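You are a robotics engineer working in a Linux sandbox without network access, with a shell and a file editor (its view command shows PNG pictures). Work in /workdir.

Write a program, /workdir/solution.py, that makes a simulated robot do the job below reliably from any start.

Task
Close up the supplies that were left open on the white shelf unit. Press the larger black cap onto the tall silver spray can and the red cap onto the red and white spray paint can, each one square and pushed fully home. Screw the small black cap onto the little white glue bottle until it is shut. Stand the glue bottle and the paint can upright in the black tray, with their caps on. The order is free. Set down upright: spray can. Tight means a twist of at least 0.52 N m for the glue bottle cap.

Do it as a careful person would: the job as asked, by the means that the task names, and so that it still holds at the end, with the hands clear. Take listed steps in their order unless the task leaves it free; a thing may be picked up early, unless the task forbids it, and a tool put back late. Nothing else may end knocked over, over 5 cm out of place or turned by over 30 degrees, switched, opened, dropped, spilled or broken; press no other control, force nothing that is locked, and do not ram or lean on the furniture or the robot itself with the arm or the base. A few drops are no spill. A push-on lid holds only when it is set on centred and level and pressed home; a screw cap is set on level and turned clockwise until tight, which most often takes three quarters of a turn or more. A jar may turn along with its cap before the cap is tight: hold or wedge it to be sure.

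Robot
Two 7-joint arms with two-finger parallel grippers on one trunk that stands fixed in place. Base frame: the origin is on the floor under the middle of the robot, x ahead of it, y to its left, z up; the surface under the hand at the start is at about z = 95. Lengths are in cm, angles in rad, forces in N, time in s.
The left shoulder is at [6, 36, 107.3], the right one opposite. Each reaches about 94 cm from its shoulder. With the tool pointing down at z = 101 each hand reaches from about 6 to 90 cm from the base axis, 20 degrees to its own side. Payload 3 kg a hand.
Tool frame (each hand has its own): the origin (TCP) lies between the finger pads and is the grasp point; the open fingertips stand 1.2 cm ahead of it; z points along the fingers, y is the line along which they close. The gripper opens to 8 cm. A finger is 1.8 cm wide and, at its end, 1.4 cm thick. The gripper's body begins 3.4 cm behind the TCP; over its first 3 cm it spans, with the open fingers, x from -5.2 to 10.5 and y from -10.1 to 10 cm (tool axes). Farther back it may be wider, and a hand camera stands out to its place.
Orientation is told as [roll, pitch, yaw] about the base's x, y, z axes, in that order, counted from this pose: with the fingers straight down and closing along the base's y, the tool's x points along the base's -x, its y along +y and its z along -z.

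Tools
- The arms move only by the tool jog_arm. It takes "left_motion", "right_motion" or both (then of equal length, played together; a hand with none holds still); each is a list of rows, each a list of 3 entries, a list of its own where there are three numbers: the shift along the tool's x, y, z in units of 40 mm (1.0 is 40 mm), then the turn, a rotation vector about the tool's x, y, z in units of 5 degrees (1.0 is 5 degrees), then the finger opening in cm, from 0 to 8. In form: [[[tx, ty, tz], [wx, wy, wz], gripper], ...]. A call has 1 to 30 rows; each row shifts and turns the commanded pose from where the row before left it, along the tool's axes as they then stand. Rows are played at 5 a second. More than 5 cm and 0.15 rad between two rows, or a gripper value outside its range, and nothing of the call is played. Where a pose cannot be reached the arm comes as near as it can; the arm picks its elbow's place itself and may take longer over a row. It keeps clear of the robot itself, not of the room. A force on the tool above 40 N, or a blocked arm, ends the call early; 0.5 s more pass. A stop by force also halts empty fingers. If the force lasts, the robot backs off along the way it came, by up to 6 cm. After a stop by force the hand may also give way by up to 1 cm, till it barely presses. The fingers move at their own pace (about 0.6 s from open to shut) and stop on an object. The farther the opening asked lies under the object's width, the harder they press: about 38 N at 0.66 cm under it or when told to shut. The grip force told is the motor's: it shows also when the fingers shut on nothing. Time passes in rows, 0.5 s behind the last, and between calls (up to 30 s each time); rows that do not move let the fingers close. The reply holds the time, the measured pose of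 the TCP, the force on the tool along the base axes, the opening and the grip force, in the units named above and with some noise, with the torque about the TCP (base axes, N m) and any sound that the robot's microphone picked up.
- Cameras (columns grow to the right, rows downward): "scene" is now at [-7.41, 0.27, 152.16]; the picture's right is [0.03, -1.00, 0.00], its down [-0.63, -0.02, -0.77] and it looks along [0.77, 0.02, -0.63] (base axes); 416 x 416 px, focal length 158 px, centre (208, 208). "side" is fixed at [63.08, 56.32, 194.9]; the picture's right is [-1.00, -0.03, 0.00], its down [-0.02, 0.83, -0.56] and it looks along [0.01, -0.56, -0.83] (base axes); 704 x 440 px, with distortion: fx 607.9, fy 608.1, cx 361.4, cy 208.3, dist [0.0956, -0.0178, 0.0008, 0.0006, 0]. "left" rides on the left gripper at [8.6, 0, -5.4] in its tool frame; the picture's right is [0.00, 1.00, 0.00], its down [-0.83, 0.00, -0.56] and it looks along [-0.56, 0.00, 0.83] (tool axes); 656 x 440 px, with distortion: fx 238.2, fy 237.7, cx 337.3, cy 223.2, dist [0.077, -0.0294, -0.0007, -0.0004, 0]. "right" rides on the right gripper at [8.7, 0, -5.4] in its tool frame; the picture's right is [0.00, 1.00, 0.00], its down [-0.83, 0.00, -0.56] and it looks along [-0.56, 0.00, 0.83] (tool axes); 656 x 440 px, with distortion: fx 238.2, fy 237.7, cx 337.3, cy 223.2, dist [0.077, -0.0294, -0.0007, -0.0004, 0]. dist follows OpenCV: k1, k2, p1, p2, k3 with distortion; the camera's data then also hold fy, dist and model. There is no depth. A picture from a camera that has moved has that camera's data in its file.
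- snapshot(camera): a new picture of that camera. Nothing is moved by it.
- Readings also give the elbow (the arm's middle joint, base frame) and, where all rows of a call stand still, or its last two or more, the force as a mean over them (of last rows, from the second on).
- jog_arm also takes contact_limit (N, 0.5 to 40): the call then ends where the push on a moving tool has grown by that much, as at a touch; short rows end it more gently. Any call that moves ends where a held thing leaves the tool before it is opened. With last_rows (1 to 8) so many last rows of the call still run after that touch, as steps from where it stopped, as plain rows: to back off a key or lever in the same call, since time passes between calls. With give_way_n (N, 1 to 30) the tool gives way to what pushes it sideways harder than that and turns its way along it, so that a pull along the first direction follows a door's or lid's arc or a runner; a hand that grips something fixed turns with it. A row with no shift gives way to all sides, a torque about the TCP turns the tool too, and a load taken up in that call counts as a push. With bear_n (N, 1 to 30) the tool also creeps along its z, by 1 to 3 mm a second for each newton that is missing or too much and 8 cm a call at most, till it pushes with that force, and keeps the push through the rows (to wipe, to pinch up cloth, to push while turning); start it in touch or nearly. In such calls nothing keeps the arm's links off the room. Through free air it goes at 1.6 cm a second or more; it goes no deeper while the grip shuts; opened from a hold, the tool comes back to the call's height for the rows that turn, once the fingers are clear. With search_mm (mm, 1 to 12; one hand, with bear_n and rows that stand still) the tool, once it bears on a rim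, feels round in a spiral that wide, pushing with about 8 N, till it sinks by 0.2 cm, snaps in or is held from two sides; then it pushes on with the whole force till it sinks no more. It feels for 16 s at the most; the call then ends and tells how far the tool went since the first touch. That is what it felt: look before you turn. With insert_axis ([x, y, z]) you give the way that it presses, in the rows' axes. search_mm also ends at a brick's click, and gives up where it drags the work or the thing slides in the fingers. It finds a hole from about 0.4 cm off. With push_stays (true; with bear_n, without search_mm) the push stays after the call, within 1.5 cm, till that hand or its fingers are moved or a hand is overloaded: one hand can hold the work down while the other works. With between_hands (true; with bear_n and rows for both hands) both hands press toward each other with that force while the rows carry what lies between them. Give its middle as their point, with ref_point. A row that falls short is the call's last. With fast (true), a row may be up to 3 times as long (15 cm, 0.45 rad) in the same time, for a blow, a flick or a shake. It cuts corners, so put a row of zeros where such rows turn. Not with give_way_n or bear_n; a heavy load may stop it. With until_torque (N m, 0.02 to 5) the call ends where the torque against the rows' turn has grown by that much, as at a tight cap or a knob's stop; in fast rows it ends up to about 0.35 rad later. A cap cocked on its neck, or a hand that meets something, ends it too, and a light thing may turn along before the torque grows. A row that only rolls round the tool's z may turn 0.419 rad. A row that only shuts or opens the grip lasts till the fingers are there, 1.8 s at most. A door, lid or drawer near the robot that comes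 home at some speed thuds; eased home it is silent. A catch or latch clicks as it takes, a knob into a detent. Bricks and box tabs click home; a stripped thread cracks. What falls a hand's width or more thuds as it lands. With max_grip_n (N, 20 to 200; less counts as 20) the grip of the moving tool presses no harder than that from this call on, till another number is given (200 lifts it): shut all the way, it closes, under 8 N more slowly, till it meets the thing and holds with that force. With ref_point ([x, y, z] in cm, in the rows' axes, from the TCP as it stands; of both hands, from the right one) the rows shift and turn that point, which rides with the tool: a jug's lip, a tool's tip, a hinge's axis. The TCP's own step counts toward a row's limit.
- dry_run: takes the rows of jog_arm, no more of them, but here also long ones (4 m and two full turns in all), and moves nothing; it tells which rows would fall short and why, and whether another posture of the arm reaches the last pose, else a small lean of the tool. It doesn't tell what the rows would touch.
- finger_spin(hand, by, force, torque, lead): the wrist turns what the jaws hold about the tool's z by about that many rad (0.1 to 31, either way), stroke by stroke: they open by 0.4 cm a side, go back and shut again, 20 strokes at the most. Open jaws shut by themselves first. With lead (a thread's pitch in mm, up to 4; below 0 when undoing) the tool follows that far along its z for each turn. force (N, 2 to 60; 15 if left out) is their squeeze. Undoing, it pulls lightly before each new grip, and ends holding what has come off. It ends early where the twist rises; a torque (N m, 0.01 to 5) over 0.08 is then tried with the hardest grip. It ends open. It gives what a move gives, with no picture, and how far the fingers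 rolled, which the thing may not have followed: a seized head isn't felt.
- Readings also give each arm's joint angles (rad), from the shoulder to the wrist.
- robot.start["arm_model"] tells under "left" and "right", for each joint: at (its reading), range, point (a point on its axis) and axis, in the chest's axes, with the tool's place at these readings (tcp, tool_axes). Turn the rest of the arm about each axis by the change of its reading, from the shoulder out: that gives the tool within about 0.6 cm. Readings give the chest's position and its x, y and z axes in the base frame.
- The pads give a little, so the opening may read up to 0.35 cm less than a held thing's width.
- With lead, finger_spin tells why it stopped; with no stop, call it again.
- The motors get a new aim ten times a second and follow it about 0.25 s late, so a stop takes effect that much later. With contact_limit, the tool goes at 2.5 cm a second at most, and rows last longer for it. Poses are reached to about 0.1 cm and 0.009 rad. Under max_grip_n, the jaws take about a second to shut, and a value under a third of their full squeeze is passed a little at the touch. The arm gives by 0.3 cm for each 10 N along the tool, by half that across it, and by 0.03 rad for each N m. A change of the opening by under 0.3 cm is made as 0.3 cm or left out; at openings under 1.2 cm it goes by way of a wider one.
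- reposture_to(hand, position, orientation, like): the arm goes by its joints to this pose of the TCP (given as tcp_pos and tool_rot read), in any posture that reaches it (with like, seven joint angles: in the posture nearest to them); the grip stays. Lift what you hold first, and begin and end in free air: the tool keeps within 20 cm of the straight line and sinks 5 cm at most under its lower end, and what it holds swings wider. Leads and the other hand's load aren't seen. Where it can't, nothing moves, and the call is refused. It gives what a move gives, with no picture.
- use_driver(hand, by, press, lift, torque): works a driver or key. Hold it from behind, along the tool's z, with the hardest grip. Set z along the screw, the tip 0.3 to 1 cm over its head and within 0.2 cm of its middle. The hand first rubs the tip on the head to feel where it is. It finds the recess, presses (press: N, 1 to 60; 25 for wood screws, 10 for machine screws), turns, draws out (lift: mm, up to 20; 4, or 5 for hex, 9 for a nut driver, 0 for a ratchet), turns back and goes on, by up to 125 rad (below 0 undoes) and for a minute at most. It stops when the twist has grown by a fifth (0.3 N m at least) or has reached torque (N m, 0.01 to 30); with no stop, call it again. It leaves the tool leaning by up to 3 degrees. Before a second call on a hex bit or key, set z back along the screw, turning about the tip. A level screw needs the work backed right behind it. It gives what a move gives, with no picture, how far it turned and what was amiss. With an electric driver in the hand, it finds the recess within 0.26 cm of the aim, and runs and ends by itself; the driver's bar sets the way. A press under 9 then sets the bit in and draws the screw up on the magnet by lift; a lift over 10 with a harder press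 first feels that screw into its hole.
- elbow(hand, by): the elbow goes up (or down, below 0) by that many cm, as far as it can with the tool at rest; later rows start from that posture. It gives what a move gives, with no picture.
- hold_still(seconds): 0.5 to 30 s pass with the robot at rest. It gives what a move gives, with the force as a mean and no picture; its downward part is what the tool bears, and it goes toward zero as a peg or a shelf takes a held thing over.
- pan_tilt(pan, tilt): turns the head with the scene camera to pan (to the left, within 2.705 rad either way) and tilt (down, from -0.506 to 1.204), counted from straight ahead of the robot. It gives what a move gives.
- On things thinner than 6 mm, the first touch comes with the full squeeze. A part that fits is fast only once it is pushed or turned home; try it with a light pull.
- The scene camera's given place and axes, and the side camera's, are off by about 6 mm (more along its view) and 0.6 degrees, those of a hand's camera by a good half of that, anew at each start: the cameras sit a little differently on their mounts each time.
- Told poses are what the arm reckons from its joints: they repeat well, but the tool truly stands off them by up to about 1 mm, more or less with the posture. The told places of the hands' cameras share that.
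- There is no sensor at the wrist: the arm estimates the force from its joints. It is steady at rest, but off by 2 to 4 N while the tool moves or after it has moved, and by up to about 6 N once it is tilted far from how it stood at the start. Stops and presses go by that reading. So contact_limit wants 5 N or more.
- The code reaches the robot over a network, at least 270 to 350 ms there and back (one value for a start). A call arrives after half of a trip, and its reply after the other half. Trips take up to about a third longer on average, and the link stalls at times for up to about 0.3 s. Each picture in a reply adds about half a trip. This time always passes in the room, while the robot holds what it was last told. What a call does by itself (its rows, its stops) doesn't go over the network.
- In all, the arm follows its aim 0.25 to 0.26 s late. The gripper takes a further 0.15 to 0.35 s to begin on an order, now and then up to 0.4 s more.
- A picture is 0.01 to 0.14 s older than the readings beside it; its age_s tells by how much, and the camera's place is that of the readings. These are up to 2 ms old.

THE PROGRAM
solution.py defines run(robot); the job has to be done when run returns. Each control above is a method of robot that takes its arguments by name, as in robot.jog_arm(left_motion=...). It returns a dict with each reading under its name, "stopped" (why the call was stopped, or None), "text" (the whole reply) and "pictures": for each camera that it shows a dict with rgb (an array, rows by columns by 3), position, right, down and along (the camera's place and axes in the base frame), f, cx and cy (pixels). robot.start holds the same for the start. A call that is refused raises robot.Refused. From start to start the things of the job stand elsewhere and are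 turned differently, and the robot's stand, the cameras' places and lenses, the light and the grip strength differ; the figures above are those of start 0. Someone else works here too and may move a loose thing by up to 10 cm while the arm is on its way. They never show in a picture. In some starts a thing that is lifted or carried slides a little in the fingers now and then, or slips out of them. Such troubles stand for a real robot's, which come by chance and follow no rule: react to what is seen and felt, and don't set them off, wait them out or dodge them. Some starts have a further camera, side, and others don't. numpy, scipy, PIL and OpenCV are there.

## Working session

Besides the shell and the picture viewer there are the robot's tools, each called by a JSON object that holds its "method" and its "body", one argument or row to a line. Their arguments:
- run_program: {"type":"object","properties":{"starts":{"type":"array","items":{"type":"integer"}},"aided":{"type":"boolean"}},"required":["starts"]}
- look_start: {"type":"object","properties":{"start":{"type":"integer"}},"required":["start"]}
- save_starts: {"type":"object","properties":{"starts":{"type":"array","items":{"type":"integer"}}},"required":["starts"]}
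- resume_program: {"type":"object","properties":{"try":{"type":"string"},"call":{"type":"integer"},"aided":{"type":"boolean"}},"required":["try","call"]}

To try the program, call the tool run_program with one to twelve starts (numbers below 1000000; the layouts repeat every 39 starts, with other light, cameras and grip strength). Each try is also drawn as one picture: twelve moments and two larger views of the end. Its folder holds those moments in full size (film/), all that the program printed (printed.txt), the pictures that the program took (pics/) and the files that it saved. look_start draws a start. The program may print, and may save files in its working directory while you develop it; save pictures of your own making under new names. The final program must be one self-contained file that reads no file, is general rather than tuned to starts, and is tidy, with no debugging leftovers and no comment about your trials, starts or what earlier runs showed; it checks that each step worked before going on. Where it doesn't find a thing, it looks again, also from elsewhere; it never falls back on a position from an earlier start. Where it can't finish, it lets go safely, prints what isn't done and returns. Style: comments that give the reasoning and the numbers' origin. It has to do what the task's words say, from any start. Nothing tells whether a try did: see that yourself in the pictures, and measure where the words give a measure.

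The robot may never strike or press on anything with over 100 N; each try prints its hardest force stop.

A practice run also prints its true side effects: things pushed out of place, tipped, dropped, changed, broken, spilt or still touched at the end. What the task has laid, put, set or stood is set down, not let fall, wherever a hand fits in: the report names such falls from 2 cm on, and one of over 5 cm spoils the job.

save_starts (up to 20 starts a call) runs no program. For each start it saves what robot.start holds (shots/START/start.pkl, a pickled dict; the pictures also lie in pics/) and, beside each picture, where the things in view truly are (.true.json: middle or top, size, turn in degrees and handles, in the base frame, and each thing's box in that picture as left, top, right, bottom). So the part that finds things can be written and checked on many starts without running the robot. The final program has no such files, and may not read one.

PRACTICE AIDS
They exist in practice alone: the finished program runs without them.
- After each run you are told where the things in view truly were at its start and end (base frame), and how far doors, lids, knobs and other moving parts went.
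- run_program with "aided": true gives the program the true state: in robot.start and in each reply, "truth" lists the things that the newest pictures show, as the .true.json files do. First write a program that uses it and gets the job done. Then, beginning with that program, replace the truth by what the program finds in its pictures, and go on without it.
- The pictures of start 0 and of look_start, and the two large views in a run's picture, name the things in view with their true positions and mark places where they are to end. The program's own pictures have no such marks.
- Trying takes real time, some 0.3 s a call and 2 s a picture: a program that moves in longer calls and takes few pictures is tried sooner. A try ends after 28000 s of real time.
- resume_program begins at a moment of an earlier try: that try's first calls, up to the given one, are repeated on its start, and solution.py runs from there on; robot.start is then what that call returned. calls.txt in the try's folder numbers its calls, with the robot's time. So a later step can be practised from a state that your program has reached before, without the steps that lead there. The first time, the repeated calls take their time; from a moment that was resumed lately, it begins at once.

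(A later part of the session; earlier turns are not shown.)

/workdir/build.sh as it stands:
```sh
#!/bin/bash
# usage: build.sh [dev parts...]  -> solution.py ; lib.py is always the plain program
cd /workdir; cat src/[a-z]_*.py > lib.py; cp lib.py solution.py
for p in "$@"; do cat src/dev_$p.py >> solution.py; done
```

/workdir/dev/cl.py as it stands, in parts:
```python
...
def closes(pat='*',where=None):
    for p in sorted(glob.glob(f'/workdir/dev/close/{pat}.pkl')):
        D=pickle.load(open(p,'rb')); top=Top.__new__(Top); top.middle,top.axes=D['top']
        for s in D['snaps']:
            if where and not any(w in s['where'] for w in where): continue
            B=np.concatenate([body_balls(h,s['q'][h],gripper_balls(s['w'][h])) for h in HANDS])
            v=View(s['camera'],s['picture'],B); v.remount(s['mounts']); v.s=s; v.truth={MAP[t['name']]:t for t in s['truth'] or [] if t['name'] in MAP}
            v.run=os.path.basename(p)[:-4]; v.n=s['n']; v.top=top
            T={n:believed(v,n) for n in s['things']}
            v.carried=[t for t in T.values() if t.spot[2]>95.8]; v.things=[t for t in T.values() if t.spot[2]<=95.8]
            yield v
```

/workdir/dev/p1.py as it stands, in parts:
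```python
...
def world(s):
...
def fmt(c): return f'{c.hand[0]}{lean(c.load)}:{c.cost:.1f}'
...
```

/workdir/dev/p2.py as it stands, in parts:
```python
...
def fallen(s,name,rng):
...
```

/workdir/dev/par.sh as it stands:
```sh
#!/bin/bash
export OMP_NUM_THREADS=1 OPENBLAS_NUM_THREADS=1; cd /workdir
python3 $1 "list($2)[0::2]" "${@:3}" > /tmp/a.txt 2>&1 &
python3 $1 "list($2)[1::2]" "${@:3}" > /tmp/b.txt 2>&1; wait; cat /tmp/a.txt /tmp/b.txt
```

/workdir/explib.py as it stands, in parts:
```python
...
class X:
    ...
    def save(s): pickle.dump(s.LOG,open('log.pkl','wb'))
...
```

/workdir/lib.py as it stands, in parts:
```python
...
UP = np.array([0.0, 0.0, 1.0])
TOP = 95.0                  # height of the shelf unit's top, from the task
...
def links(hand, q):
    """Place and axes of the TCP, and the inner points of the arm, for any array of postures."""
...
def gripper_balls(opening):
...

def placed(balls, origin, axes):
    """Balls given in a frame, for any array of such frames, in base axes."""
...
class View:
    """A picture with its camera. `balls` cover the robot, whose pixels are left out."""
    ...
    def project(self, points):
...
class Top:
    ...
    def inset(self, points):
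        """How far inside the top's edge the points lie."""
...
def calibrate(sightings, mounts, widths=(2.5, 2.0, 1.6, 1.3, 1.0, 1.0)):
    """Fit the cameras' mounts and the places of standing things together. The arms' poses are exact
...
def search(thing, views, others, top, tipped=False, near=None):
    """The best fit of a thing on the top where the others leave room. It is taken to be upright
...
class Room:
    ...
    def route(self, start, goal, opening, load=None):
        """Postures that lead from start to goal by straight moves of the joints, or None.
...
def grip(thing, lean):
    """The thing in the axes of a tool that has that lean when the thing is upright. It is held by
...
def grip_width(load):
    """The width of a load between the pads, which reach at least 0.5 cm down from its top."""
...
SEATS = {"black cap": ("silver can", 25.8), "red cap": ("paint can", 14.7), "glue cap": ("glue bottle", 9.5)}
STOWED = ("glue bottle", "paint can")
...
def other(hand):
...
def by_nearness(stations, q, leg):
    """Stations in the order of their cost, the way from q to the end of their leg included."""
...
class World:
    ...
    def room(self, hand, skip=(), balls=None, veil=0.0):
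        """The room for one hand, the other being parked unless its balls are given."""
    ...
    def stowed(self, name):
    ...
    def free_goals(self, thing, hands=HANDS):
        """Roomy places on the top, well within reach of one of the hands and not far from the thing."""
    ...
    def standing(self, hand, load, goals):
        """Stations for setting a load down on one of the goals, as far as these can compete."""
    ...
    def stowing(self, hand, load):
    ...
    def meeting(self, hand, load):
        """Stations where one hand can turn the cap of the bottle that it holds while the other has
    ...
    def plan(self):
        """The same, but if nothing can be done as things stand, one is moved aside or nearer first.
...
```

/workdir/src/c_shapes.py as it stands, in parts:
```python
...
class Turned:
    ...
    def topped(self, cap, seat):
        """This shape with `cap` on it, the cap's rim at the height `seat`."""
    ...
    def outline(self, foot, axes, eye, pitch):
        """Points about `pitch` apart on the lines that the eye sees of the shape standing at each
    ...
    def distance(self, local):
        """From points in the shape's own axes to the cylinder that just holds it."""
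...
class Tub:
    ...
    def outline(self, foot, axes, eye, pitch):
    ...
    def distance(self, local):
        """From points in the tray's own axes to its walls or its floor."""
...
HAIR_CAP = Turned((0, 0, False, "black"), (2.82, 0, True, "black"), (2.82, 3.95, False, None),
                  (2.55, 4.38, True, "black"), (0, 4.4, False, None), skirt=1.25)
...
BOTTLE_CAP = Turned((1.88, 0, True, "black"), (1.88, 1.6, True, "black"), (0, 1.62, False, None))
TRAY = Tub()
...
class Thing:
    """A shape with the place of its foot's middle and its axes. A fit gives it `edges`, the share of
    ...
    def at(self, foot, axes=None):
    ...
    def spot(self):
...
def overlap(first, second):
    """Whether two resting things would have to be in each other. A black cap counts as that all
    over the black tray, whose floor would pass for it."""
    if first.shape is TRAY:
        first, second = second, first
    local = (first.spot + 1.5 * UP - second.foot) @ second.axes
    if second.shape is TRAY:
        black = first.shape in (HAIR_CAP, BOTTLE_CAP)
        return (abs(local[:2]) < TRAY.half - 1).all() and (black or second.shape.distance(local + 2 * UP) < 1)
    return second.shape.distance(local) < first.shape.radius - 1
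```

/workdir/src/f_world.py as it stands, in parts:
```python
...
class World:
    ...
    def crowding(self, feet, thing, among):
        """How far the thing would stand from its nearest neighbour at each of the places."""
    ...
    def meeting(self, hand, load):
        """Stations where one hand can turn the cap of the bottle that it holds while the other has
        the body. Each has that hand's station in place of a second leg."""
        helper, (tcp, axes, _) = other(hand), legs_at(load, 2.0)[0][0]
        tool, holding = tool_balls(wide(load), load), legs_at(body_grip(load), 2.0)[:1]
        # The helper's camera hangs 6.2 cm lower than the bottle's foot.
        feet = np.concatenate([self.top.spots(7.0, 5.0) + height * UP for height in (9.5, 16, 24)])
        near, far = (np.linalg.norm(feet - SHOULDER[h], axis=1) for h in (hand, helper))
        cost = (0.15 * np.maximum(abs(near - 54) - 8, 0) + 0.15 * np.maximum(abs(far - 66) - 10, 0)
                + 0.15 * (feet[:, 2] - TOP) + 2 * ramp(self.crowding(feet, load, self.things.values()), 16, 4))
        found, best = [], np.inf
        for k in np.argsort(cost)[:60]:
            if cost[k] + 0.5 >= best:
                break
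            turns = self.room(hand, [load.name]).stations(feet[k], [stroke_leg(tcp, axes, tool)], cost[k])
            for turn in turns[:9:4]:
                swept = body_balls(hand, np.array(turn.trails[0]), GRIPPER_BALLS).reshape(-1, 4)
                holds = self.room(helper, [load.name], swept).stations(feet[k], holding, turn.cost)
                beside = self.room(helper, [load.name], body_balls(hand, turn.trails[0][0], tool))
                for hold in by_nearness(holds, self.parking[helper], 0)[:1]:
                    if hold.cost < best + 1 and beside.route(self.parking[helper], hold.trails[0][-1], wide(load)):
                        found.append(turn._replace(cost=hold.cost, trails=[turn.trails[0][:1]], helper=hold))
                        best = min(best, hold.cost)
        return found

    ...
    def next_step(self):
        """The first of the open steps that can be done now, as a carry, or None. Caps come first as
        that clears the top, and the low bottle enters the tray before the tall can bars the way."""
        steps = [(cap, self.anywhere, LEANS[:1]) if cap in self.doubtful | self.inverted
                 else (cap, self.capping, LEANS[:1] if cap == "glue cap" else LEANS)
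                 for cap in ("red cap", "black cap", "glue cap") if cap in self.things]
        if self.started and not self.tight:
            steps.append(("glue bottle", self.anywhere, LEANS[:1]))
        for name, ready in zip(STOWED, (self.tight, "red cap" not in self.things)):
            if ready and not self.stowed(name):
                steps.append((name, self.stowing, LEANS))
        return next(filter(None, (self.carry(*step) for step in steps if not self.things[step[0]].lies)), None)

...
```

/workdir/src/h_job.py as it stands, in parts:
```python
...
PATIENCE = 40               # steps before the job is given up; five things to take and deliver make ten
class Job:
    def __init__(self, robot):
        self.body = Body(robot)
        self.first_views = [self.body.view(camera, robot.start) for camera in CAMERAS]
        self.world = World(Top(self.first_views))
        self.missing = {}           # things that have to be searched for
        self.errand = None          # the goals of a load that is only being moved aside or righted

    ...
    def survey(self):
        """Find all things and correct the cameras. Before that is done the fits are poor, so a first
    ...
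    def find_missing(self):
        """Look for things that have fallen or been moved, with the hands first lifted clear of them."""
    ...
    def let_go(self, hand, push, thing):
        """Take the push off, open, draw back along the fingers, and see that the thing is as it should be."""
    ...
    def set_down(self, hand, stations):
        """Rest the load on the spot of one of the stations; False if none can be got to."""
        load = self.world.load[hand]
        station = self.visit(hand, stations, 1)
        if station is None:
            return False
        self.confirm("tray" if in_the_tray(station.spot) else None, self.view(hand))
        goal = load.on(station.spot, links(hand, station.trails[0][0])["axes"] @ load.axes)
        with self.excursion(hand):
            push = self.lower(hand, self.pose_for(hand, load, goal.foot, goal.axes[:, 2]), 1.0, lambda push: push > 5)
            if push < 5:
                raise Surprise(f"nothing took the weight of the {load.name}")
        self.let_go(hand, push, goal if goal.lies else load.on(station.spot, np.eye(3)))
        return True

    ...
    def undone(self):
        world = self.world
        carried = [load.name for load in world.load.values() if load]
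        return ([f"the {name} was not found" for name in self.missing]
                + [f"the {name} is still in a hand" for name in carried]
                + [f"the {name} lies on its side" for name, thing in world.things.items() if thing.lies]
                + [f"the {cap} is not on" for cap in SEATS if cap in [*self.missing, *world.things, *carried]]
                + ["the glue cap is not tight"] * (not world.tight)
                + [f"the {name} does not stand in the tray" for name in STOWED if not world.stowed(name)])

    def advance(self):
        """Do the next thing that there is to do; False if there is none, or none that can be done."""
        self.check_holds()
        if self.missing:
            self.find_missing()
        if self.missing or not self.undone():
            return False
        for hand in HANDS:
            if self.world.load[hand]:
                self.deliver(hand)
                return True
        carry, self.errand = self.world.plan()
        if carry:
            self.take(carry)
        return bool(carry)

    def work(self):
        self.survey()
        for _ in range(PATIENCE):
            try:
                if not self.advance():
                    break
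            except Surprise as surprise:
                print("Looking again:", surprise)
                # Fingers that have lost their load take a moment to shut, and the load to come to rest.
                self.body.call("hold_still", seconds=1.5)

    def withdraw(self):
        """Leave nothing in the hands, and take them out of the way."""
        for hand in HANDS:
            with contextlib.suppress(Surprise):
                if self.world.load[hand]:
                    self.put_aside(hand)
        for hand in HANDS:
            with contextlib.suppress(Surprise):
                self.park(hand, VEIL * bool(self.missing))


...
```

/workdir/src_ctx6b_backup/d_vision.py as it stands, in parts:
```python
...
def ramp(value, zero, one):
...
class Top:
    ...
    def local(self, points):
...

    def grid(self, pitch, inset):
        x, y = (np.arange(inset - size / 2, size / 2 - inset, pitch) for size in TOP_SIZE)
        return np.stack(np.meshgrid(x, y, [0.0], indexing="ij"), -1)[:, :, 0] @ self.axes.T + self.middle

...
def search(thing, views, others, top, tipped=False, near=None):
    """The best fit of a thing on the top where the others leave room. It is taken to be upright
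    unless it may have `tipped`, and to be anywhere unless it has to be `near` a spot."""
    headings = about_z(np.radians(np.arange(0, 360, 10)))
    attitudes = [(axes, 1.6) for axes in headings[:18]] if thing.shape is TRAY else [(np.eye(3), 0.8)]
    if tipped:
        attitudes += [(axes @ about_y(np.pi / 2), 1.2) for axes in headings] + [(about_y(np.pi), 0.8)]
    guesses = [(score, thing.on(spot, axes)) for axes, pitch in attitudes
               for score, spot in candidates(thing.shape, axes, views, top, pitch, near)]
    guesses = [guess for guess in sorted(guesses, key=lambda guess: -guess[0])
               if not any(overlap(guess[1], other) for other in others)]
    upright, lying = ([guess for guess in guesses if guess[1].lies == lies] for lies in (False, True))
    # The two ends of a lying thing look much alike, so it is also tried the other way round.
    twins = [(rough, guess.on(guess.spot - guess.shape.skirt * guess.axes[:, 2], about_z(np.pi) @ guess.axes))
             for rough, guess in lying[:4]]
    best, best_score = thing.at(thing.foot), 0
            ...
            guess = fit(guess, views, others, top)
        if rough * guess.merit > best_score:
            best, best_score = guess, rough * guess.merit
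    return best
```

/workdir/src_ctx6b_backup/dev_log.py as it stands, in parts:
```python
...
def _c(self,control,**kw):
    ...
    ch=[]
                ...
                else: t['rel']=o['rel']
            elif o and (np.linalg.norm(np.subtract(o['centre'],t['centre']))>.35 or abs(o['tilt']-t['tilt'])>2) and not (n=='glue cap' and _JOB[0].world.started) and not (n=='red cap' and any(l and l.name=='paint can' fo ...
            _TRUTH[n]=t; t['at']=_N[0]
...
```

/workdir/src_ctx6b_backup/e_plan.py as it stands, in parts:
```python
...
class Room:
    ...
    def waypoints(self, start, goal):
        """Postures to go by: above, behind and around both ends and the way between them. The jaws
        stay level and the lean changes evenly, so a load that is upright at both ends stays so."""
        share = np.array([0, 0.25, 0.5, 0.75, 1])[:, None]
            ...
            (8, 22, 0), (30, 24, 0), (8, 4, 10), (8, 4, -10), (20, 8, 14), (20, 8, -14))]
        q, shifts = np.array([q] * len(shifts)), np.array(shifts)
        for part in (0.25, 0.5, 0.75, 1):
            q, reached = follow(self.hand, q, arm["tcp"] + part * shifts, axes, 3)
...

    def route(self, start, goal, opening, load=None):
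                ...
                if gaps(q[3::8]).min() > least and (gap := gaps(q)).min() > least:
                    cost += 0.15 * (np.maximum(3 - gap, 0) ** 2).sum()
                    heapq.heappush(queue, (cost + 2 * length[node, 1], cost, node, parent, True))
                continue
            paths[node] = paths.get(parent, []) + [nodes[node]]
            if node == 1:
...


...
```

View /workdir/v/drop026.png

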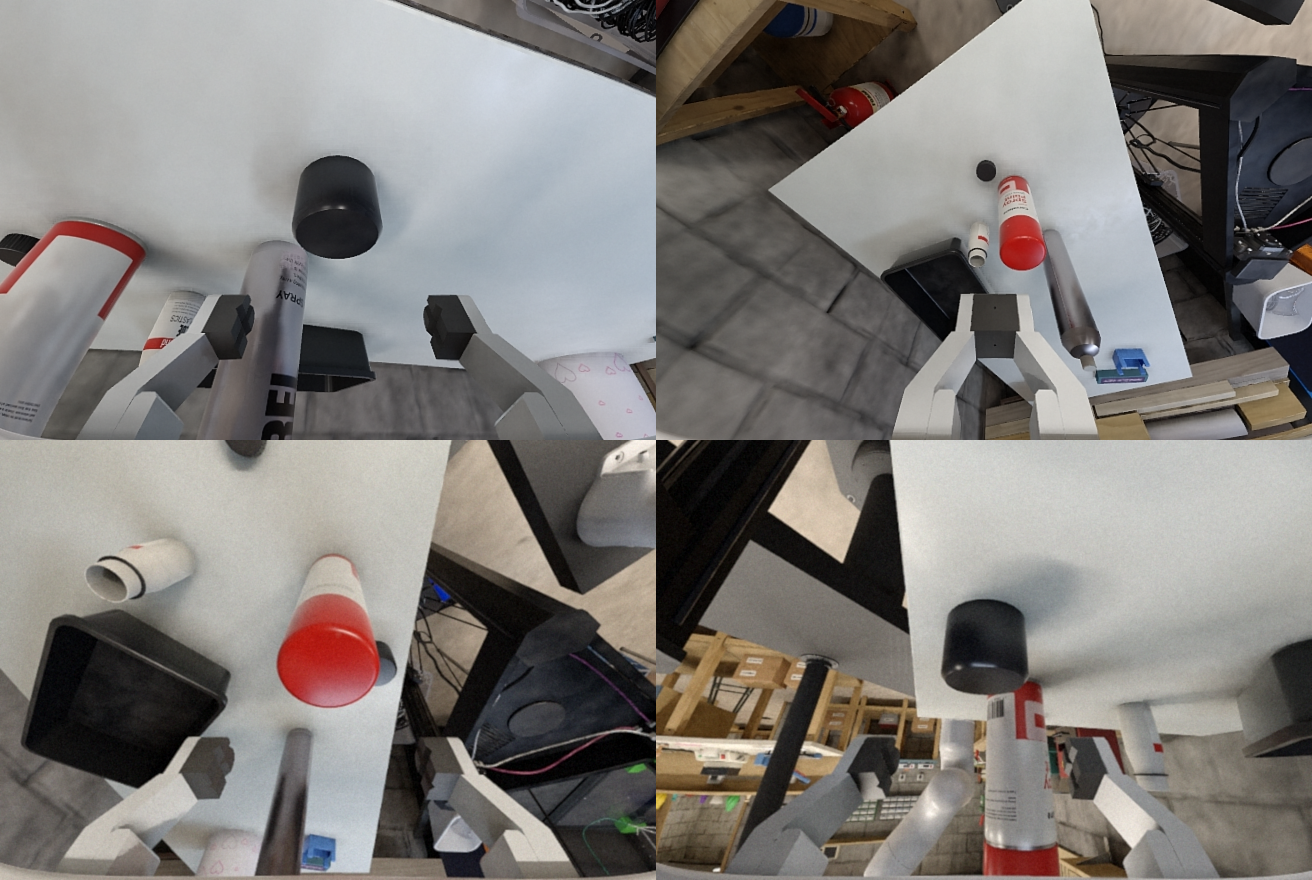

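```bash
cd /workdir
cat dev/data.py | head -40; cat > dev/p3.py <<'EOF'
from p1 import *
def stats(w,hand,path,load):
    q=np.concatenate([np.linspace(a,b,int(np.linalg.norm(b-a)/.025)+2) for a,b in zip(path,path[1:])])
    p=links(hand,q)['tcp']; d=np.linalg.norm(np.diff(p,axis=0),axis=1); ins=w.top.inset(p)
    return f"L{d.sum():.0f}/{np.linalg.norm(p[-1]-p[0]):.0f} q{sum(np.linalg.norm(b-a) for a,b in zip(path,path[1:])):.1f} in{ins[0]:.0f}>{ins.min():.0f}~{ins.mean():.0f}>{ins[-1]:.0f} up{p[:,2].max()-max(p[0,2],p[-1,2]):.0f}"
def play(w):
    out=[]
    for _ in range(12):
        if w.tight and 'red cap' not in w.things and 'black cap' not in w.things and all(w.stowed(n) for n in STOWED): break
        c,goals=w.plan(); tag='*' if goals else ''
        if not c: out.append('!!STUCK '+str(list(w.things))); break
        n=c.load.name; q=c.pick.trails[1][-1]
        path=w.room(c.hand,[n]).route(q,c.place.trails[1][-1],grip_width(c.load),c.load)
        out.append(f"{tag}{n[0]}{n.split()[1][2]} {fmt(c)} {stats(w,c.hand,path,c.load)}")
        if n in SEATS and not tag:
            can,seat=SEATS[n]; b=w.things[can]; b.shape=b.shape.topped(w.things.pop(n).shape,seat)
            if n=='glue cap':
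                load=grip(b,0); q=c.place.trails[2][-1]; o=other(c.hand); w.started=w.tight=True
                for k,m in enumerate(by_nearness(w.meeting(c.hand,load),q,0)[:12]):
                    path=w.room(c.hand,[can]).route(q,m.trails[0][0],3.7,load)
                    if path:
                        out.append(f'm{k} {m.cost:.1f}z{m.spot[2]:.0f} {stats(w,c.hand,path,load)}'); break
                else: out.append('!!meet'); continue
                st=by_nearness(w.stowing(c.hand,load) or w.standing(c.hand,load,w.free_goals(b.at(m.spot),[c.hand])),m.trails[0][-1],1)
                w.things[can]=b.at(st[0].spot)
        else: w.things[n]=w.things[n].at(c.place.spot)
    return out
if __name__=='__main__':
  for s in eval(sys.argv[1]):
    t0=time.time(); print(s,'|'.join(play(world(s))),f'{time.time()-t0:.0f}s',flush=True)
EOF
(dev/par.sh dev/p3.py "range(39)" > /tmp/p3_old.txt 2>&1 &) ; sleep 560; cat /tmp/a.txt /tmp/b.txt | cut -c1-330
```

```text
import pickle,glob,json,time
from lib import *
NAMES={'hair spray can':HAIR_CAN,'hair spray cap':HAIR_CAP,'spray can':PAINT_CAN,'lid':PAINT_CAP,'glue bottle':BOTTLE,'glue bottle cap':BOTTLE_CAP,'black tray':TRAY}
def robot_balls(Q,W):
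    B=[]
    for h in HANDS:
        a=links(h,Q[h]); B+=[placed(gripper_balls(W[h]),a['tcp'],a['axes']),arm_balls(h,a)]
    return np.concatenate(B)
def load(run):
    L=pickle.load(open(f'/workdir/runs/{run}/log.pkl','rb')); V=[]; T={}
    for t,r in L:
        if t[0]=='snap' and t[1]!='side':
            v=View(t[1],r['pictures'][t[1]],robot_balls(r['_q'],r.get('_w',{'left':8,'right':8}))); v.truth={x['name']:x for x in r['truth']}; v.tag=t[2]; v.rec=r; V.append(v)
            for x in r['truth']: T.setdefault(x['name'],x)
    return V,T
SURV=[f'011_start{s}' for s in range(100,112)]+[f'010_start{s}' for s in (0,1,3,4,14,29)]
def loadcal(run):
    V,T=load(run); M=pickle.load(open(f"/workdir/runs/{run}/oracle.pkl","rb"))
    for v in V: v.remount(M)
    return V,T,Top(V[:3])
def draw(thing,v,others=(),size=290,edges=True):
    P,_,sh=thing.shape.outline(thing.foot,thing.axes,v.eye,max(.3,4*v.pixel_size(thing.foot+thing.axes[:,2]*thing.shape.height))); P=P[sh]
    P=P[~hidden_by([thing]+list(others),v.eye)(P)]; uv=v.project(P); ok=sample(v.free,uv)>.99; uv=uv[ok]
    if len(uv)<3: return np.zeros((size,size,3),np.uint8)
    c=(uv.max(0)+uv.min(0))/2; s=size/((uv.max(0)-uv.min(0)).max()*1.15+8)
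    A=np.array([[s,0,size/2-s*c[0]],[0,s,size/2-s*c[1]]]); im=cv2.warpAffine(v.rgb,A,(size,size),flags=cv2.INTER_CUBIC); im=(255*(im/255.)**.75).astype(np.uint8)
    for p in uv@A[:,:2].T+A[:,2]: cv2.circle(im,tuple(int(x*16) for x in p),20,(0,255,0),-1,cv2.LINE_AA,4)
    return im
0 rp r-15:1.6 L40/31 q1.2 in10>10~17>27 up0|bp l-15:1.7 L31/29 q1.3 in10>9~12>17 up0|gp l0:2.4 L15/15 q0.4 in19>19~21>23 up0|m0 3.2z104 L11/11 q1.5 in19>10~15>10 up0|gt l-70:11.4 L77/37 q2.6 in10>6~15>31 up17|pn l-60:7.0 L20/17 q0.6 in26>26~26>27 up2 85s
2 rp r-30:2.1 L29/29 q1.3 in6>6~15>23 up0|bp l-50:3.3 L37/31 q1.5 in10>10~15>24 up0|gp r0:1.1 L18/18 q0.7 in2>2~5>6 up0|m0 2.5z104 L23/23 q0.7 in9>9~11>12 up0|gt r-50:7.4 L60/47 q2.9 in12>5~14>5 up13|pn r-40:8.4 L27/23 q0.8 in30>12~25>12 up3 90s
4 rp r0:1.2 L36/24 q1.2 in10>3~12>3 up0|bp l-40:2.7 L27/27 q1.3 in14>8~12>8 up0|gp r0:4.6 L33/33 q1.6 in6>6~13>9 up0|m0 4.9z119 L35/34 q2.1 in6>6~13>12 up0|pn r30:4.2 L42/38 q1.4 in5>5~17>27 up5 115s
6 rp r-15:1.6 L38/35 q1.3 in7>7~12>17 up0|bp l15:1.8 L44/33 q1.6 in7>7~12>17 up0|pn r-60:7.2 L26/20 q2.3 in21>21~24>29 up3|gp r0:1.2 L26/26 q0.9 in6>6~9>10 up0|m0 3.4z104 L38/37 q1.5 in12>5~11>5 up0|gt l30:8.7 L90/46 q2.5 in6>6~14>28 up19 66s
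8 rp l0:1.1 L23/20 q0.8 in6>6~7>8 up0|bp l30:2.4 L46/38 q1.8 in5>5~14>18 up0|gp r0:1.2 L26/18 q0.9 in6>6~8>14 up1|m0 4.9z119 L21/21 q0.6 in17>12~15>12 up0|gt r15:3.8 L30/27 q1.5 in9>9~22>28 up4|pn r-40:4.7 L52/38 q1.7 in12>12~22>19 up12 128s
10 rp r0:1.2 L30/29 q0.9 in5>5~12>16 up0|bp l15:1.7 L41/32 q1.4 in5>5~9>8 up0|gp r0:2.4 L28/26 q1.1 in6>1~4>4 up0|m0 3.8z104 L38/28 q2.3 in6>3~7>12 up7|pn l-30:3.0 L42/25 q1.1 in18>18~24>31 up11 41s
1 rp r0:1.3 L27/26 q1.1 in10>10~16>20 up0|bp l-15:1.5 L32/30 q1.0 in17>14~18>14 up0|gp r0:1.3 L30/25 q1.1 in6>5~7>11 up1|m0 2.8z104 L40/39 q1.2 in8>8~14>12 up0|gt r-60:7.6 L55/43 q2.0 in12>12~21>14 up6|pn l-50:5.0 L24/21 q0.8 in24>24~26>26 up3 68s
3 rp l0:2.2 L36/24 q1.3 in10>-0~5>2 up0|bp l-30:1.8 L27/27 q0.9 in10>10~11>10 up0|gp r0:3.3 L33/32 q0.6 in14>6~11>6 up0|m0 5.7z119 L50/32 q3.5 in9>2~5>5 up7|gt r15:3.9 L29/29 q1.6 in6>6~18>23 up1|pn l30:3.9 L56/41 q1.8 in7>3~15>30 up6 96s
5 rp r0:1.2 L25/21 q1.0 in10>10~13>19 up0|bp l15:1.8 L38/32 q1.6 in10>10~14>22 up0|pn r30:3.7 L40/26 q1.3 in22>19~25>19 up11|gp r0:5.2 L44/23 q1.9 in18>18~22>30 up5|m0 2.5z104 L49/25 q4.6 in29>5~16>5 up15|gt r30:7.5 L36/32 q1.7 in6>6~14>11 up4 66s
7 rp r0:1.4 L37/36 q1.3 in10>10~15>15 up0|bp l15:1.6 L40/32 q1.4 in15>15~17>15 up0|gp r0:5.2 L24/19 q1.1 in6>6~9>9 up1|m0 2.5z104 L16/14 q3.9 in6>5~5>5 up1|gt r-40:5.8 L36/36 q1.9 in6>6~19>20 up0|pn r-60:8.4 L61/30 q2.3 in15>15~25>21 up15 49s
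9 rp l0:1.3 L33/32 q1.0 in8>8~12>12 up0|bp l15:1.9 L46/36 q1.7 in7>7~11>8 up0|gp r0:1.3 L23/22 q1.1 in6>6~13>17 up0|m0 3.1z104 L18/17 q1.5 in20>5~12>5 up0|gt l-50:6.2 L37/35 q1.0 in6>6~20>28 up2|pn l30:7.5 L21/17 q1.0 in13>13~20>29 up3 82s
11 rp r-15:1.2 L25/25 q0.5 in9>9~17>20 up0|bp l-30:1.9 L28/27 q1.1 in9>9~11>15 up0|pn r-40:4.6 L33/28 q1.6 in15>15~21>15 up6|*gt l-15:2.1 L21/21 q1.2 in31>13~22>13 up1|gp l0:0.9 L18/17 q0.4 in22>17~20>17 up0|m0 2.3z104 L8/8 q2.4 in13>13~15>17 up0|gt r30:8.5 L50/40 q1.5 in16>8~19>8 up7 89s
```

```bash
cd /workdir && cat runs/026_start200/pics/088_left.json | head -c 900; echo; cat > dev/false1.py <<'EOF'
from p1 import *
from PIL import Image
def getview(run,name,width=0.):
    j=json.load(open(f'runs/{run}/pics/{name}.json')); j['rgb']=np.array(Image.open(f'runs/{run}/pics/{name}.png').convert('RGB'))
    cam=name.split('_')[1]
    R=np.array([j['right'],j['down'],j['along']]).T
    A=R@np.array([[0,1,0],[-.83,0,-.56],[-.56,0,.83]]); p=np.array(j['position'])-A@[8.6,0,-5.4]
    balls=placed(gripper_balls(width),p,A) if cam!='scene' else np.array([[500,500,500,1.]])
    return View(cam,j,balls)
if __name__=='__main__':
    run='026_start200'; w=world(5)
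    V=[getview(run,n,0. if 'left' in n else 8.) for n in '088_left 094_left 098_left 100_left 104_right 106_right 108_right 114_right 117_scene'.split()]
    can=w.things['paint can']; can.shape=can.shape.topped(w.things.pop('red cap').shape,14.7); cap=w.things.pop('black cap')
    M=calibrate([(v,t,[o for o in w.things.values() if o is not t]) for v in V for t in w.things.values() if t.shape is not TRAY],np.zeros((3,6)))
    f=search(cap,V,list(w.things.values()),w.top,True)
    print(f.foot.round(1),f.axes[:,2].round(2),f.match,f.edges,f.shown,w.top.inset(f.spot))
    ims=[]
    for v in V:
        P,_,sh=f.shape.outline(f.foot,f.axes,v.eye,.5); uv=v.project(P[sh]); c=uv.mean(0); s=4
        A=np.array([[s,0,150-s*c[0]],[0,s,150-s*c[1]]],float); im=cv2.warpAffine(v.rgb,A,(300,300),flags=cv2.INTER_CUBIC)
        for p in uv@A[:,:2].T+A[:,2]: cv2.circle(im,tuple(int(x) for x in p),1,(0,255,0),-1)
        ims.append(im)
    Image.fromarray(np.vstack([np.hstack(ims[k:k+3]) for k in (0,3,6)])).save('v/false.png')
EOF
time python3 dev/false1.py
```

```text
{"position": [36.58, -8.13, 139.32], "right": [-0.2579, 0.9662, -0.0005], "down": [0.7987, 0.2135, 0.5626], "along": [0.5438, 0.1447, -0.8267], "f": 238.2, "cx": 337.3, "cy": 223.2, "fy": 237.7, "dist": [0.077, -0.0294, -0.0007, -0.0004, 0], "model": "radial", "age_s": 0.097}
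[ 93.  -14.8  97.8] [0.77 0.63 0.  ] 0.42876759653867164 0.43989194968299444 6.053093964858671 5.213393180782187
real	0m19.318s
user	0m14.177s
sys	0m0.102s
```

View /workdir/v/false.png

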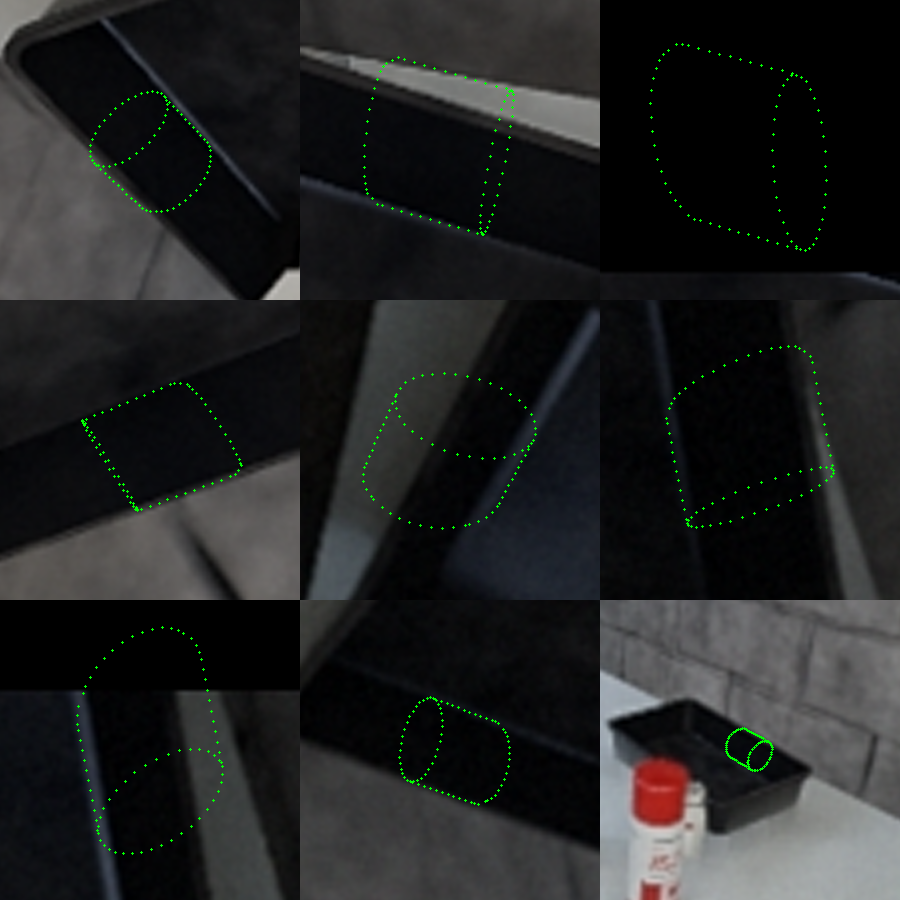

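```bash
cd /workdir && cp -r src src_ctx7_backup && cp solution.py /workdir/runs/solution_026.py; cat /tmp/p3_old.txt | wc -l; pgrep -f p3.py; grep -n "started" src/*.py dev/p*.py | cut -c1-170
```

```text
0
9980
9982
9983
src/dev_fault.py:30:        if kind in('drop','topple') and h and not self.errand and (n!='glue bottle' or w.started):
src/dev_log.py:25:            elif o and (np.linalg.norm(np.subtract(o['centre'],t['centre']))>.35 or abs(o['tilt']-t['tilt'])>2) and not (n=='glue cap' and _JOB[0].world
src/f_world.py:67:        self.started = self.tight = False       # the glue cap
src/f_world.py:257:        if self.started and not self.tight:
src/h_job.py:360:        world.started = True
src/h_job.py:366:            world.load[hand], world.things[bottle.name], world.started = cap, bottle, False
dev/p1.py:21:                load=grip(b,0); q=c.place.trails[2][-1]; o=other(c.hand); w.started=w.tight=True
dev/p2.py:6:        w.things[name].shape=BOTTLE.topped(w.things.pop('glue cap').shape,9.5); w.started=w.tight=True
dev/p2.py:24:            if n=='glue cap': w.started=w.tight=True
dev/p3.py:18:                load=grip(b,0); q=c.place.trails[2][-1]; o=other(c.hand); w.started=w.tight=True
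```

```bash
cd /workdir && cat > dev/rep.py <<'EOF'
def rep(path, a, b):
    path='/workdir/'+path; s = open(path).read()
    assert s.count(a) == 1, (path, a, s.count(a))
    open(path, 'w').write(s.replace(a, b))
EOF
while pgrep -f p3.py >/dev/null; do sleep 10; [ $((++n)) -gt 55 ] && break; done; wc -l /tmp/p3_old.txt /tmp/a.txt /tmp/b.txt
cat > /tmp/e1.py <<'EOF'
import sys; sys.path.insert(0,'/workdir/dev')
from rep import rep
# false match on the tray's wall
rep('src/c_shapes.py', '''    """Whether two resting things would have to be in each other. A black cap counts as that all
    over the black tray, whose floor would pass for it."""''', '''    """Whether two resting things would have to be in each other. A black cap counts as that all
    over the black tray, whose floor and walls would pass for it."""''')
rep('src/c_shapes.py', '''        black = first.shape in (HAIR_CAP, BOTTLE_CAP)
        return (abs(local[:2]) < TRAY.half - 1).all() and (black or second.shape.distance(local + 2 * UP) < 1)
''', '''        if first.shape in (HAIR_CAP, BOTTLE_CAP):
            return (abs(local[:2]) < TRAY.inner + first.shape.radius - 0.5).all()
        return (abs(local[:2]) < TRAY.half - 1).all() and TRAY.distance(local + 2 * UP) < 1
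''')
rep('src/d_vision.py', '''        if rough * guess.merit > best_score:
''', '''        if rough * guess.merit > best_score and not any(overlap(guess, other) for other in others):
''')
# edge
rep('src/d_vision.py', '''    def grid(self, pitch, inset):
''', '''    def peril(self, points):
        """From 0 to 1, how easily a thing that fell from there would leave the top. It is reckoned
        to roll for 12 cm, and to bounce for half as far as it has fallen."""
        return ramp(self.inset(points) - (points[..., 2] - TOP) / 2, 12, -12)

    def grid(self, pitch, inset):
''')
rep('src/e_plan.py', '''        q, shifts = np.array([q] * len(shifts)), np.array(shifts)
''', '''        inward = -np.sign(self.top.local(arm["tcp"])[:, 1:2]) * self.top.axes[:, 1]
        shifts = np.array(shifts + [7 * inward, 14 * inward, 10 * (inward + UP)])
        q = np.array([q] * len(shifts))
''')
rep('src/e_plan.py', '''        """Postures to go by: above, behind and around both ends and the way between them. The jaws
        stay level and the lean changes evenly, so a load that is upright at both ends stays so."""''',
'''        """Postures to go by: above, behind, around and inward of both ends and the way between them.
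        The jaws stay level and the lean changes evenly, so a load that is upright at both ends stays so."""''')
rep('src/e_plan.py', '''                    cost += 0.15 * (np.maximum(3 - gap, 0) ** 2).sum()
''', '''                    cost += 0.15 * (np.maximum(3 - gap, 0) ** 2).sum()
                    if load:
                        cost += 0.1 * self.top.peril(links(self.hand, q)["tcp"]).sum()
''')
rep('src/f_world.py', '''                + 0.15 * (feet[:, 2] - TOP) + 2 * ramp(self.crowding(feet, load, self.things.values()), 16, 4))
''', '''                + 0.1 * (feet[:, 2] - TOP) + 3 * self.top.peril(feet)
                + 2 * ramp(self.crowding(feet, load, self.things.values()), 16, 4))
''')
# which caps are on
rep('src/f_world.py', '''        self.started = self.tight = False       # the glue cap
''', '''        self.off = set(SEATS)                   # caps that are not on yet
        self.tight = False                      # the glue cap
''')
rep('src/f_world.py', 'if self.started and not self.tight:', 'if "glue cap" not in self.off and not self.tight:')
rep('src/f_world.py', '(self.tight, "red cap" not in self.things)', '(self.tight, "red cap" not in self.off)')
rep('src/h_job.py', '''            return False
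        self.let_go(hand, push, Thing(can.name''', '''            return False
        self.world.off.remove(cap.name)
        self.let_go(hand, push, Thing(can.name''')
rep('src/h_job.py', '        world.started = True\n', '        world.off.remove(cap.name)\n')
rep('src/h_job.py', '''            world.load[hand], world.things[bottle.name], world.started = cap, bottle, False
''', '''            world.load[hand], world.things[bottle.name] = cap, bottle
            world.off.add(cap.name)
''')
rep('src/h_job.py', '''        self.errand = None ''', '''        self.lost = {}              # caps that the search did not turn up
        self.errand = None ''')
rep('src/h_job.py', '''        carried = [load.name for load in world.load.values() if load]
        return ([f"the {name} was not found" for name in self.missing]
                + [f"the {name} is still in a hand" for name in carried]
''', '''        return ([f"the {name} was not found" for name in [*self.missing, *self.lost]]
                + [f"the {load.name} is still in a hand" for load in world.load.values() if load]
''')
rep('src/h_job.py', 'for cap in SEATS if cap in [*self.missing, *world.things, *carried]]', 'for cap in SEATS if cap in world.off]')
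rep('src/h_job.py', '''            self.find_missing()
        if self.missing or''', '''            self.find_missing()
        # A cap is too low to be in the arms' way, so it need not hold up the other steps.
        self.lost.update({cap: self.missing.pop(cap) for cap in SEATS if cap in self.missing})
        if self.missing or''')
rep('src/h_job.py', '''    def work(self):
        self.survey()
        for _ in range(PATIENCE):
''', '''    def proceed(self):
        for _ in range(PATIENCE):
''')
rep('src/h_job.py', '''    def withdraw(self):
''', '''    def work(self):
        self.survey()
        self.proceed()
        if self.lost:       # with the other things out of the way, it may show after all
            self.missing, self.lost = {**self.missing, **self.lost}, {}
            self.proceed()

    def withdraw(self):
''')
EOF
echo written
```

```text
   0 /tmp/p3_old.txt
  15 /tmp/a.txt
  17 /tmp/b.txt
  32 total
written
```

```bash
cd /workdir && python3 /tmp/e1.py && sed -i "s/w.started=w.tight=True/w.off.discard('glue cap'); w.tight=True/" dev/p1.py dev/p2.py dev/p3.py && sed -i "s/b.shape=b.shape.topped(w.things.pop(n).shape,seat)/b.shape=b.shape.topped(w.things.pop(n).shape,seat); w.off.discard(n)/" dev/p1.py dev/p2.py dev/p3.py && sed -i "s/or w.started)/or 'glue cap' not in w.off)/" src/dev_fault.py && sed -i "s/_JOB\[0\].world.started/'glue cap' not in _JOB[0].world.off/" src/dev_log.py && cat dev/p2.py | sed -n 1,30p | cut -c1-200; ./build.sh; python3 -c "import lib"; n=0; while pgrep -f p3.py >/dev/null; do sleep 10; [ $((++n)) -gt 50 ] && break; done; wc -l /tmp/p3_old.txt
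```

```text
from p1 import *
# random fallen things: can they be righted?
def fallen(s,name,rng):
    w=world(s)
    if name=='glue bottle':
        w.things[name].shape=BOTTLE.topped(w.things.pop('glue cap').shape,9.5); w.off.discard('glue cap'); w.tight=True
        for c in('red cap','black cap'): b=w.things[SEATS[c][0]]; b.shape=b.shape.topped(w.things.pop(c).shape,SEATS[c][1])
    t=w.things[name]; to=w.things[SEATS[name][0]].spot if name in SEATS else w.things['tray'].spot
    while True:
        p=t.spot+rng.uniform(0,.5)*(to-t.spot)+[*rng.normal(0,4,2),0]; p[2]=TOP; a=rng.uniform(0,6.28); g=t.on(p,about_z(a)@about_y(np.pi/2))
        if w.top.inset(p)>3 and w.room('left',[name]).gap(load_balls(g))>0 and not within(g,w.things['tray']): break
    w.things[name]=g; return w
def sim(w,name):
    out=[]
    for _ in range(7):
        c,goals=w.plan()
        if not c: return out+['NONE']
        n=c.load.name; t=w.things[n]; out.append(f"{'*' if goals else ''}{n[0]}{n.split()[1][2]}{fmt(c)}")
        if goals:
            g=t.on(c.place.spot,links(c.hand,c.place.trails[0][0])['axes']@c.load.axes); w.things[n]=g if g.lies else t.on(c.place.spot,np.eye(3))
            if n==name and not g.lies: return out
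        elif n in SEATS:
            can,seat=SEATS[n]; b=w.things[can]; b.shape=b.shape.topped(w.things.pop(n).shape,seat); w.off.discard(n)
            if n=='glue cap': w.off.discard('glue cap'); w.tight=True
        else: w.things[n]=t.at(c.place.spot)
    return out+['LOOP']
if __name__=='__main__':
  for s in eval(sys.argv[1]):
    out=[]
    for name in sys.argv[2].split(','):
39 /tmp/p3_old.txt
```

```bash
cd /workdir && python3 dev/false1.py; dev/par.sh dev/p3.py "range(39)" > /tmp/p3_new.txt 2>&1; echo finished
```

```text
[ 87.1 -19.6  97.8] [ 1.   -0.04  0.  ] 0.1955380636584125 0.25322550550374046 5.166809905780494 4.598084211354195
Still running in the background as job /tmp/bash_jobs.1000/f630861a51b7 (pid 10409).
```

```bash
cd /workdir; n=0; while pgrep -f "dev/p3.py" >/dev/null; do sleep 10; [ $((++n)) -gt 54 ] && break; done; wc -l /tmp/p3_new.txt /tmp/a.txt /tmp/b.txt; cat > dev/p3sum.py <<'EOF'
import re,sys,numpy as np,collections
for f in sys.argv[1:]:
    S=collections.defaultdict(list); T=[]; bad=[]
    for l in open(f):
        if '!!' in l or 'Error' in l: bad.append(l[:200])
        m=re.search(r'(\d+)s$',l.strip())
        if m: T.append(int(m[1]))
        for k,c,L,q,a,mn,me,b in re.findall(r'(\*?[a-z]{2}|m)\d* (?:[lr]-?\d+:)?([\d.]+)(?:z\d+)? L(\d+)/\d+ q([\d.]+) in(-?\d+)>(-?\d+)~(-?\d+)>(-?\d+)',l):
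            S[k].append([float(x) for x in (c,L,q,mn,me,b,min(int(a),int(b))-int(mn)>=2)])
    print(f,len(T),'time',np.mean(T).round(),max(T),bad)
    for k,v in sorted(S.items()): print('  ',k,len(v),'cost L q min mean end bulge',np.mean(v,0).round(1),'maxcost',np.max(v,0)[0])
EOF
python3 dev/p3sum.py /tmp/p3_old.txt /tmp/p3_new.txt
```

```text
   39 /tmp/p3_new.txt
   20 /tmp/a.txt
   19 /tmp/b.txt
   78 total
/tmp/p3_old.txt 39 time 85.0 174 []
   *gp 1 cost L q min mean end bulge [ 5.  30.   1.5  5.   7.   9.   0. ] maxcost 5.0
   *gt 5 cost L q min mean end bulge [ 1.8 14.4  0.8 14.2 17.6 15.2  0. ] maxcost 2.6
   bp 39 cost L q min mean end bulge [ 2.3 38.1  1.5  8.3 12.4 13.2  0.1] maxcost 7.5
   gp 39 cost L q min mean end bulge [ 2.2 26.2  1.   7.5 11.8 12.8  0.1] maxcost 5.2
   gt 31 cost L q min mean end bulge [ 7.  49.5  2.1  8.  19.4 17.7  0. ] maxcost 11.4
   m 39 cost L q min mean end bulge [ 3.6 29.9  2.   6.9 12.   8.8  0.1] maxcost 6.3
   pn 39 cost L q min mean end bulge [ 5.5 35.4  1.4 13.8 22.3 21.6  0. ] maxcost 9.2
   rp 39 cost L q min mean end bulge [ 1.5 30.4  1.   7.6 12.8 14.9  0. ] maxcost 5.9
/tmp/p3_new.txt 39 time 112.0 218 []
   *gp 1 cost L q min mean end bulge [ 5.  34.   1.5  5.   9.   9.   0. ] maxcost 5.0
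   *gt 5 cost L q min mean end bulge [ 1.8 14.4  0.8 14.2 17.6 15.2  0. ] maxcost 2.6
   bp 39 cost L q min mean end bulge [ 2.3 38.2  1.5  8.8 13.4 13.2  0. ] maxcost 7.5
   gp 39 cost L q min mean end bulge [ 2.2 25.6  1.   7.5 12.1 12.8  0.1] maxcost 5.2
   gt 31 cost L q min mean end bulge [ 7.  47.   2.  11.3 21.3 17.5  0. ] maxcost 12.1
   m 39 cost L q min mean end bulge [ 3.8 27.9  2.   9.5 14.6 13.1  0. ] maxcost 6.2
   pn 39 cost L q min mean end bulge [ 5.4 34.3  1.4 14.  22.9 21.7  0. ] maxcost 9.2
   rp 39 cost L q min mean end bulge [ 1.5 30.3  1.   7.6 13.3 14.9  0. ] maxcost 5.9
```

```bash
cd /workdir && diff -r src_ctx7_backup src | grep -v "dev_" | cut -c1-150 | head -130; ./build.sh; awk 'length > 120' solution.py
```

```text
diff -r src_ctx7_backup/c_shapes.py src/c_shapes.py
207c207
<     over the black tray, whose floor would pass for it."""
---
>     over the black tray, whose floor and walls would pass for it."""
212,213c212,214
<         black = first.shape in (HAIR_CAP, BOTTLE_CAP)
<         return (abs(local[:2]) < TRAY.half - 1).all() and (black or second.shape.distance(local + 2 * UP) < 1)
---
>         if first.shape in (HAIR_CAP, BOTTLE_CAP):
>             return (abs(local[:2]) < TRAY.inner + first.shape.radius - 0.5).all()
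>         return (abs(local[:2]) < TRAY.half - 1).all() and TRAY.distance(local + 2 * UP) < 1
diff -r src_ctx7_backup/d_vision.py src/d_vision.py
139a140,144
>     def peril(self, points):
>         """From 0 to 1, how easily a thing that fell from there would leave the top. It is reckoned
>         to roll for 12 cm, and to bounce for half as far as it has fallen."""
>         return ramp(self.inset(points) - (points[..., 2] - TOP) / 2, 12, -12)
> 
342c347
<         if rough * guess.merit > best_score:
---
>         if rough * guess.merit > best_score and not any(overlap(guess, other) for other in others):
30c30
<         if kind in('drop','topple') and h and not self.errand and (n!='glue bottle' or w.started):
---
>         if kind in('drop','topple') and h and not self.errand and (n!='glue bottle' or 'glue cap' not in w.off):
25c25
<             elif o and (np.linalg.norm(np.subtract(o['centre'],t['centre']))>.35 or abs(o['tilt']-t['tilt'])>2) and not (n=='glue cap' and _JOB[0].w
---
>             elif o and (np.linalg.norm(np.subtract(o['centre'],t['centre']))>.35 or abs(o['tilt']-t['tilt'])>2) and not (n=='glue cap' and 'glue cap
diff -r src_ctx7_backup/e_plan.py src/e_plan.py
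121,122c121,122
<         """Postures to go by: above, behind and around both ends and the way between them. The jaws
<         stay level and the lean changes evenly, so a load that is upright at both ends stays so."""
---
>         """Postures to go by: above, behind, around and inward of both ends and the way between them.
>         The jaws stay level and the lean changes evenly, so a load that is upright at both ends stays so."""
135c135,137
<         q, shifts = np.array([q] * len(shifts)), np.array(shifts)
---
>         inward = -np.sign(self.top.local(arm["tcp"])[:, 1:2]) * self.top.axes[:, 1]
>         shifts = np.array(shifts + [7 * inward, 14 * inward, 10 * (inward + UP)])
>         q = np.array([q] * len(shifts))
170a173,174
>                     if load:
>                         cost += 0.1 * self.top.peril(links(self.hand, q)["tcp"]).sum()
diff -r src_ctx7_backup/f_world.py src/f_world.py
67c67,68
<         self.started = self.tight = False       # the glue cap
---
>         self.off = set(SEATS)                   # caps that are not on yet
>         self.tight = False                      # the glue cap
181c182,183
<                 + 0.15 * (feet[:, 2] - TOP) + 2 * ramp(self.crowding(feet, load, self.things.values()), 16, 4))
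---
>                 + 0.1 * (feet[:, 2] - TOP) + 3 * self.top.peril(feet)
>                 + 2 * ramp(self.crowding(feet, load, self.things.values()), 16, 4))
257c259
<         if self.started and not self.tight:
---
>         if "glue cap" not in self.off and not self.tight:
259c261
<         for name, ready in zip(STOWED, (self.tight, "red cap" not in self.things)):
---
>         for name, ready in zip(STOWED, (self.tight, "red cap" not in self.off)):
diff -r src_ctx7_backup/h_job.py src/h_job.py
20a21
>         self.lost = {}              # caps that the search did not turn up
328a330
>         self.world.off.remove(cap.name)
360c362
<         world.started = True
---
>         world.off.remove(cap.name)
366c368,369
<             world.load[hand], world.things[bottle.name], world.started = cap, bottle, False
---
>             world.load[hand], world.things[bottle.name] = cap, bottle
>             world.off.add(cap.name)
483,485c486,487
<         carried = [load.name for load in world.load.values() if load]
<         return ([f"the {name} was not found" for name in self.missing]
<                 + [f"the {name} is still in a hand" for name in carried]
---
>         return ([f"the {name} was not found" for name in [*self.missing, *self.lost]]
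>                 + [f"the {load.name} is still in a hand" for load in world.load.values() if load]
487c489
<                 + [f"the {cap} is not on" for cap in SEATS if cap in [*self.missing, *world.things, *carried]]
---
>                 + [f"the {cap} is not on" for cap in SEATS if cap in world.off]
495a498,499
>         # A cap is too low to be in the arms' way, so it need not hold up the other steps.
>         self.lost.update({cap: self.missing.pop(cap) for cap in SEATS if cap in self.missing})
507,508c511
<     def work(self):
<         self.survey()
---
>     def proceed(self):
516a520,526
> 
>     def work(self):
>         self.survey()
>         self.proceed()
>         if self.lost:       # with the other things out of the way, it may show after all
>             self.missing, self.lost = {**self.missing, **self.lost}, {}
>             self.proceed()
```

```bash
cd /workdir && python3 - <<'EOF'
import sys; sys.path.insert(0,'dev'); sys.path.insert(0,'.')
from p1 import *
for n in ('black cap','glue cap'):
    o=[]
    for s in range(39):
        w=world(s); t=w.things['tray']; c=w.things[n]
        o.append(round(float((abs((c.spot-t.foot)@t.axes)[:2]-(TRAY.inner+c.shape.radius-.5)).max()),1))
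    print(n,sorted(o)[:8])
EOF
```

```text
black cap [9.2, 9.7, 12.5, 13.0, 13.1, 14.6, 14.7, 14.9]
glue cap [3.6, 8.4, 9.1, 10.6, 11.3, 13.3, 14.1, 15.9]
```

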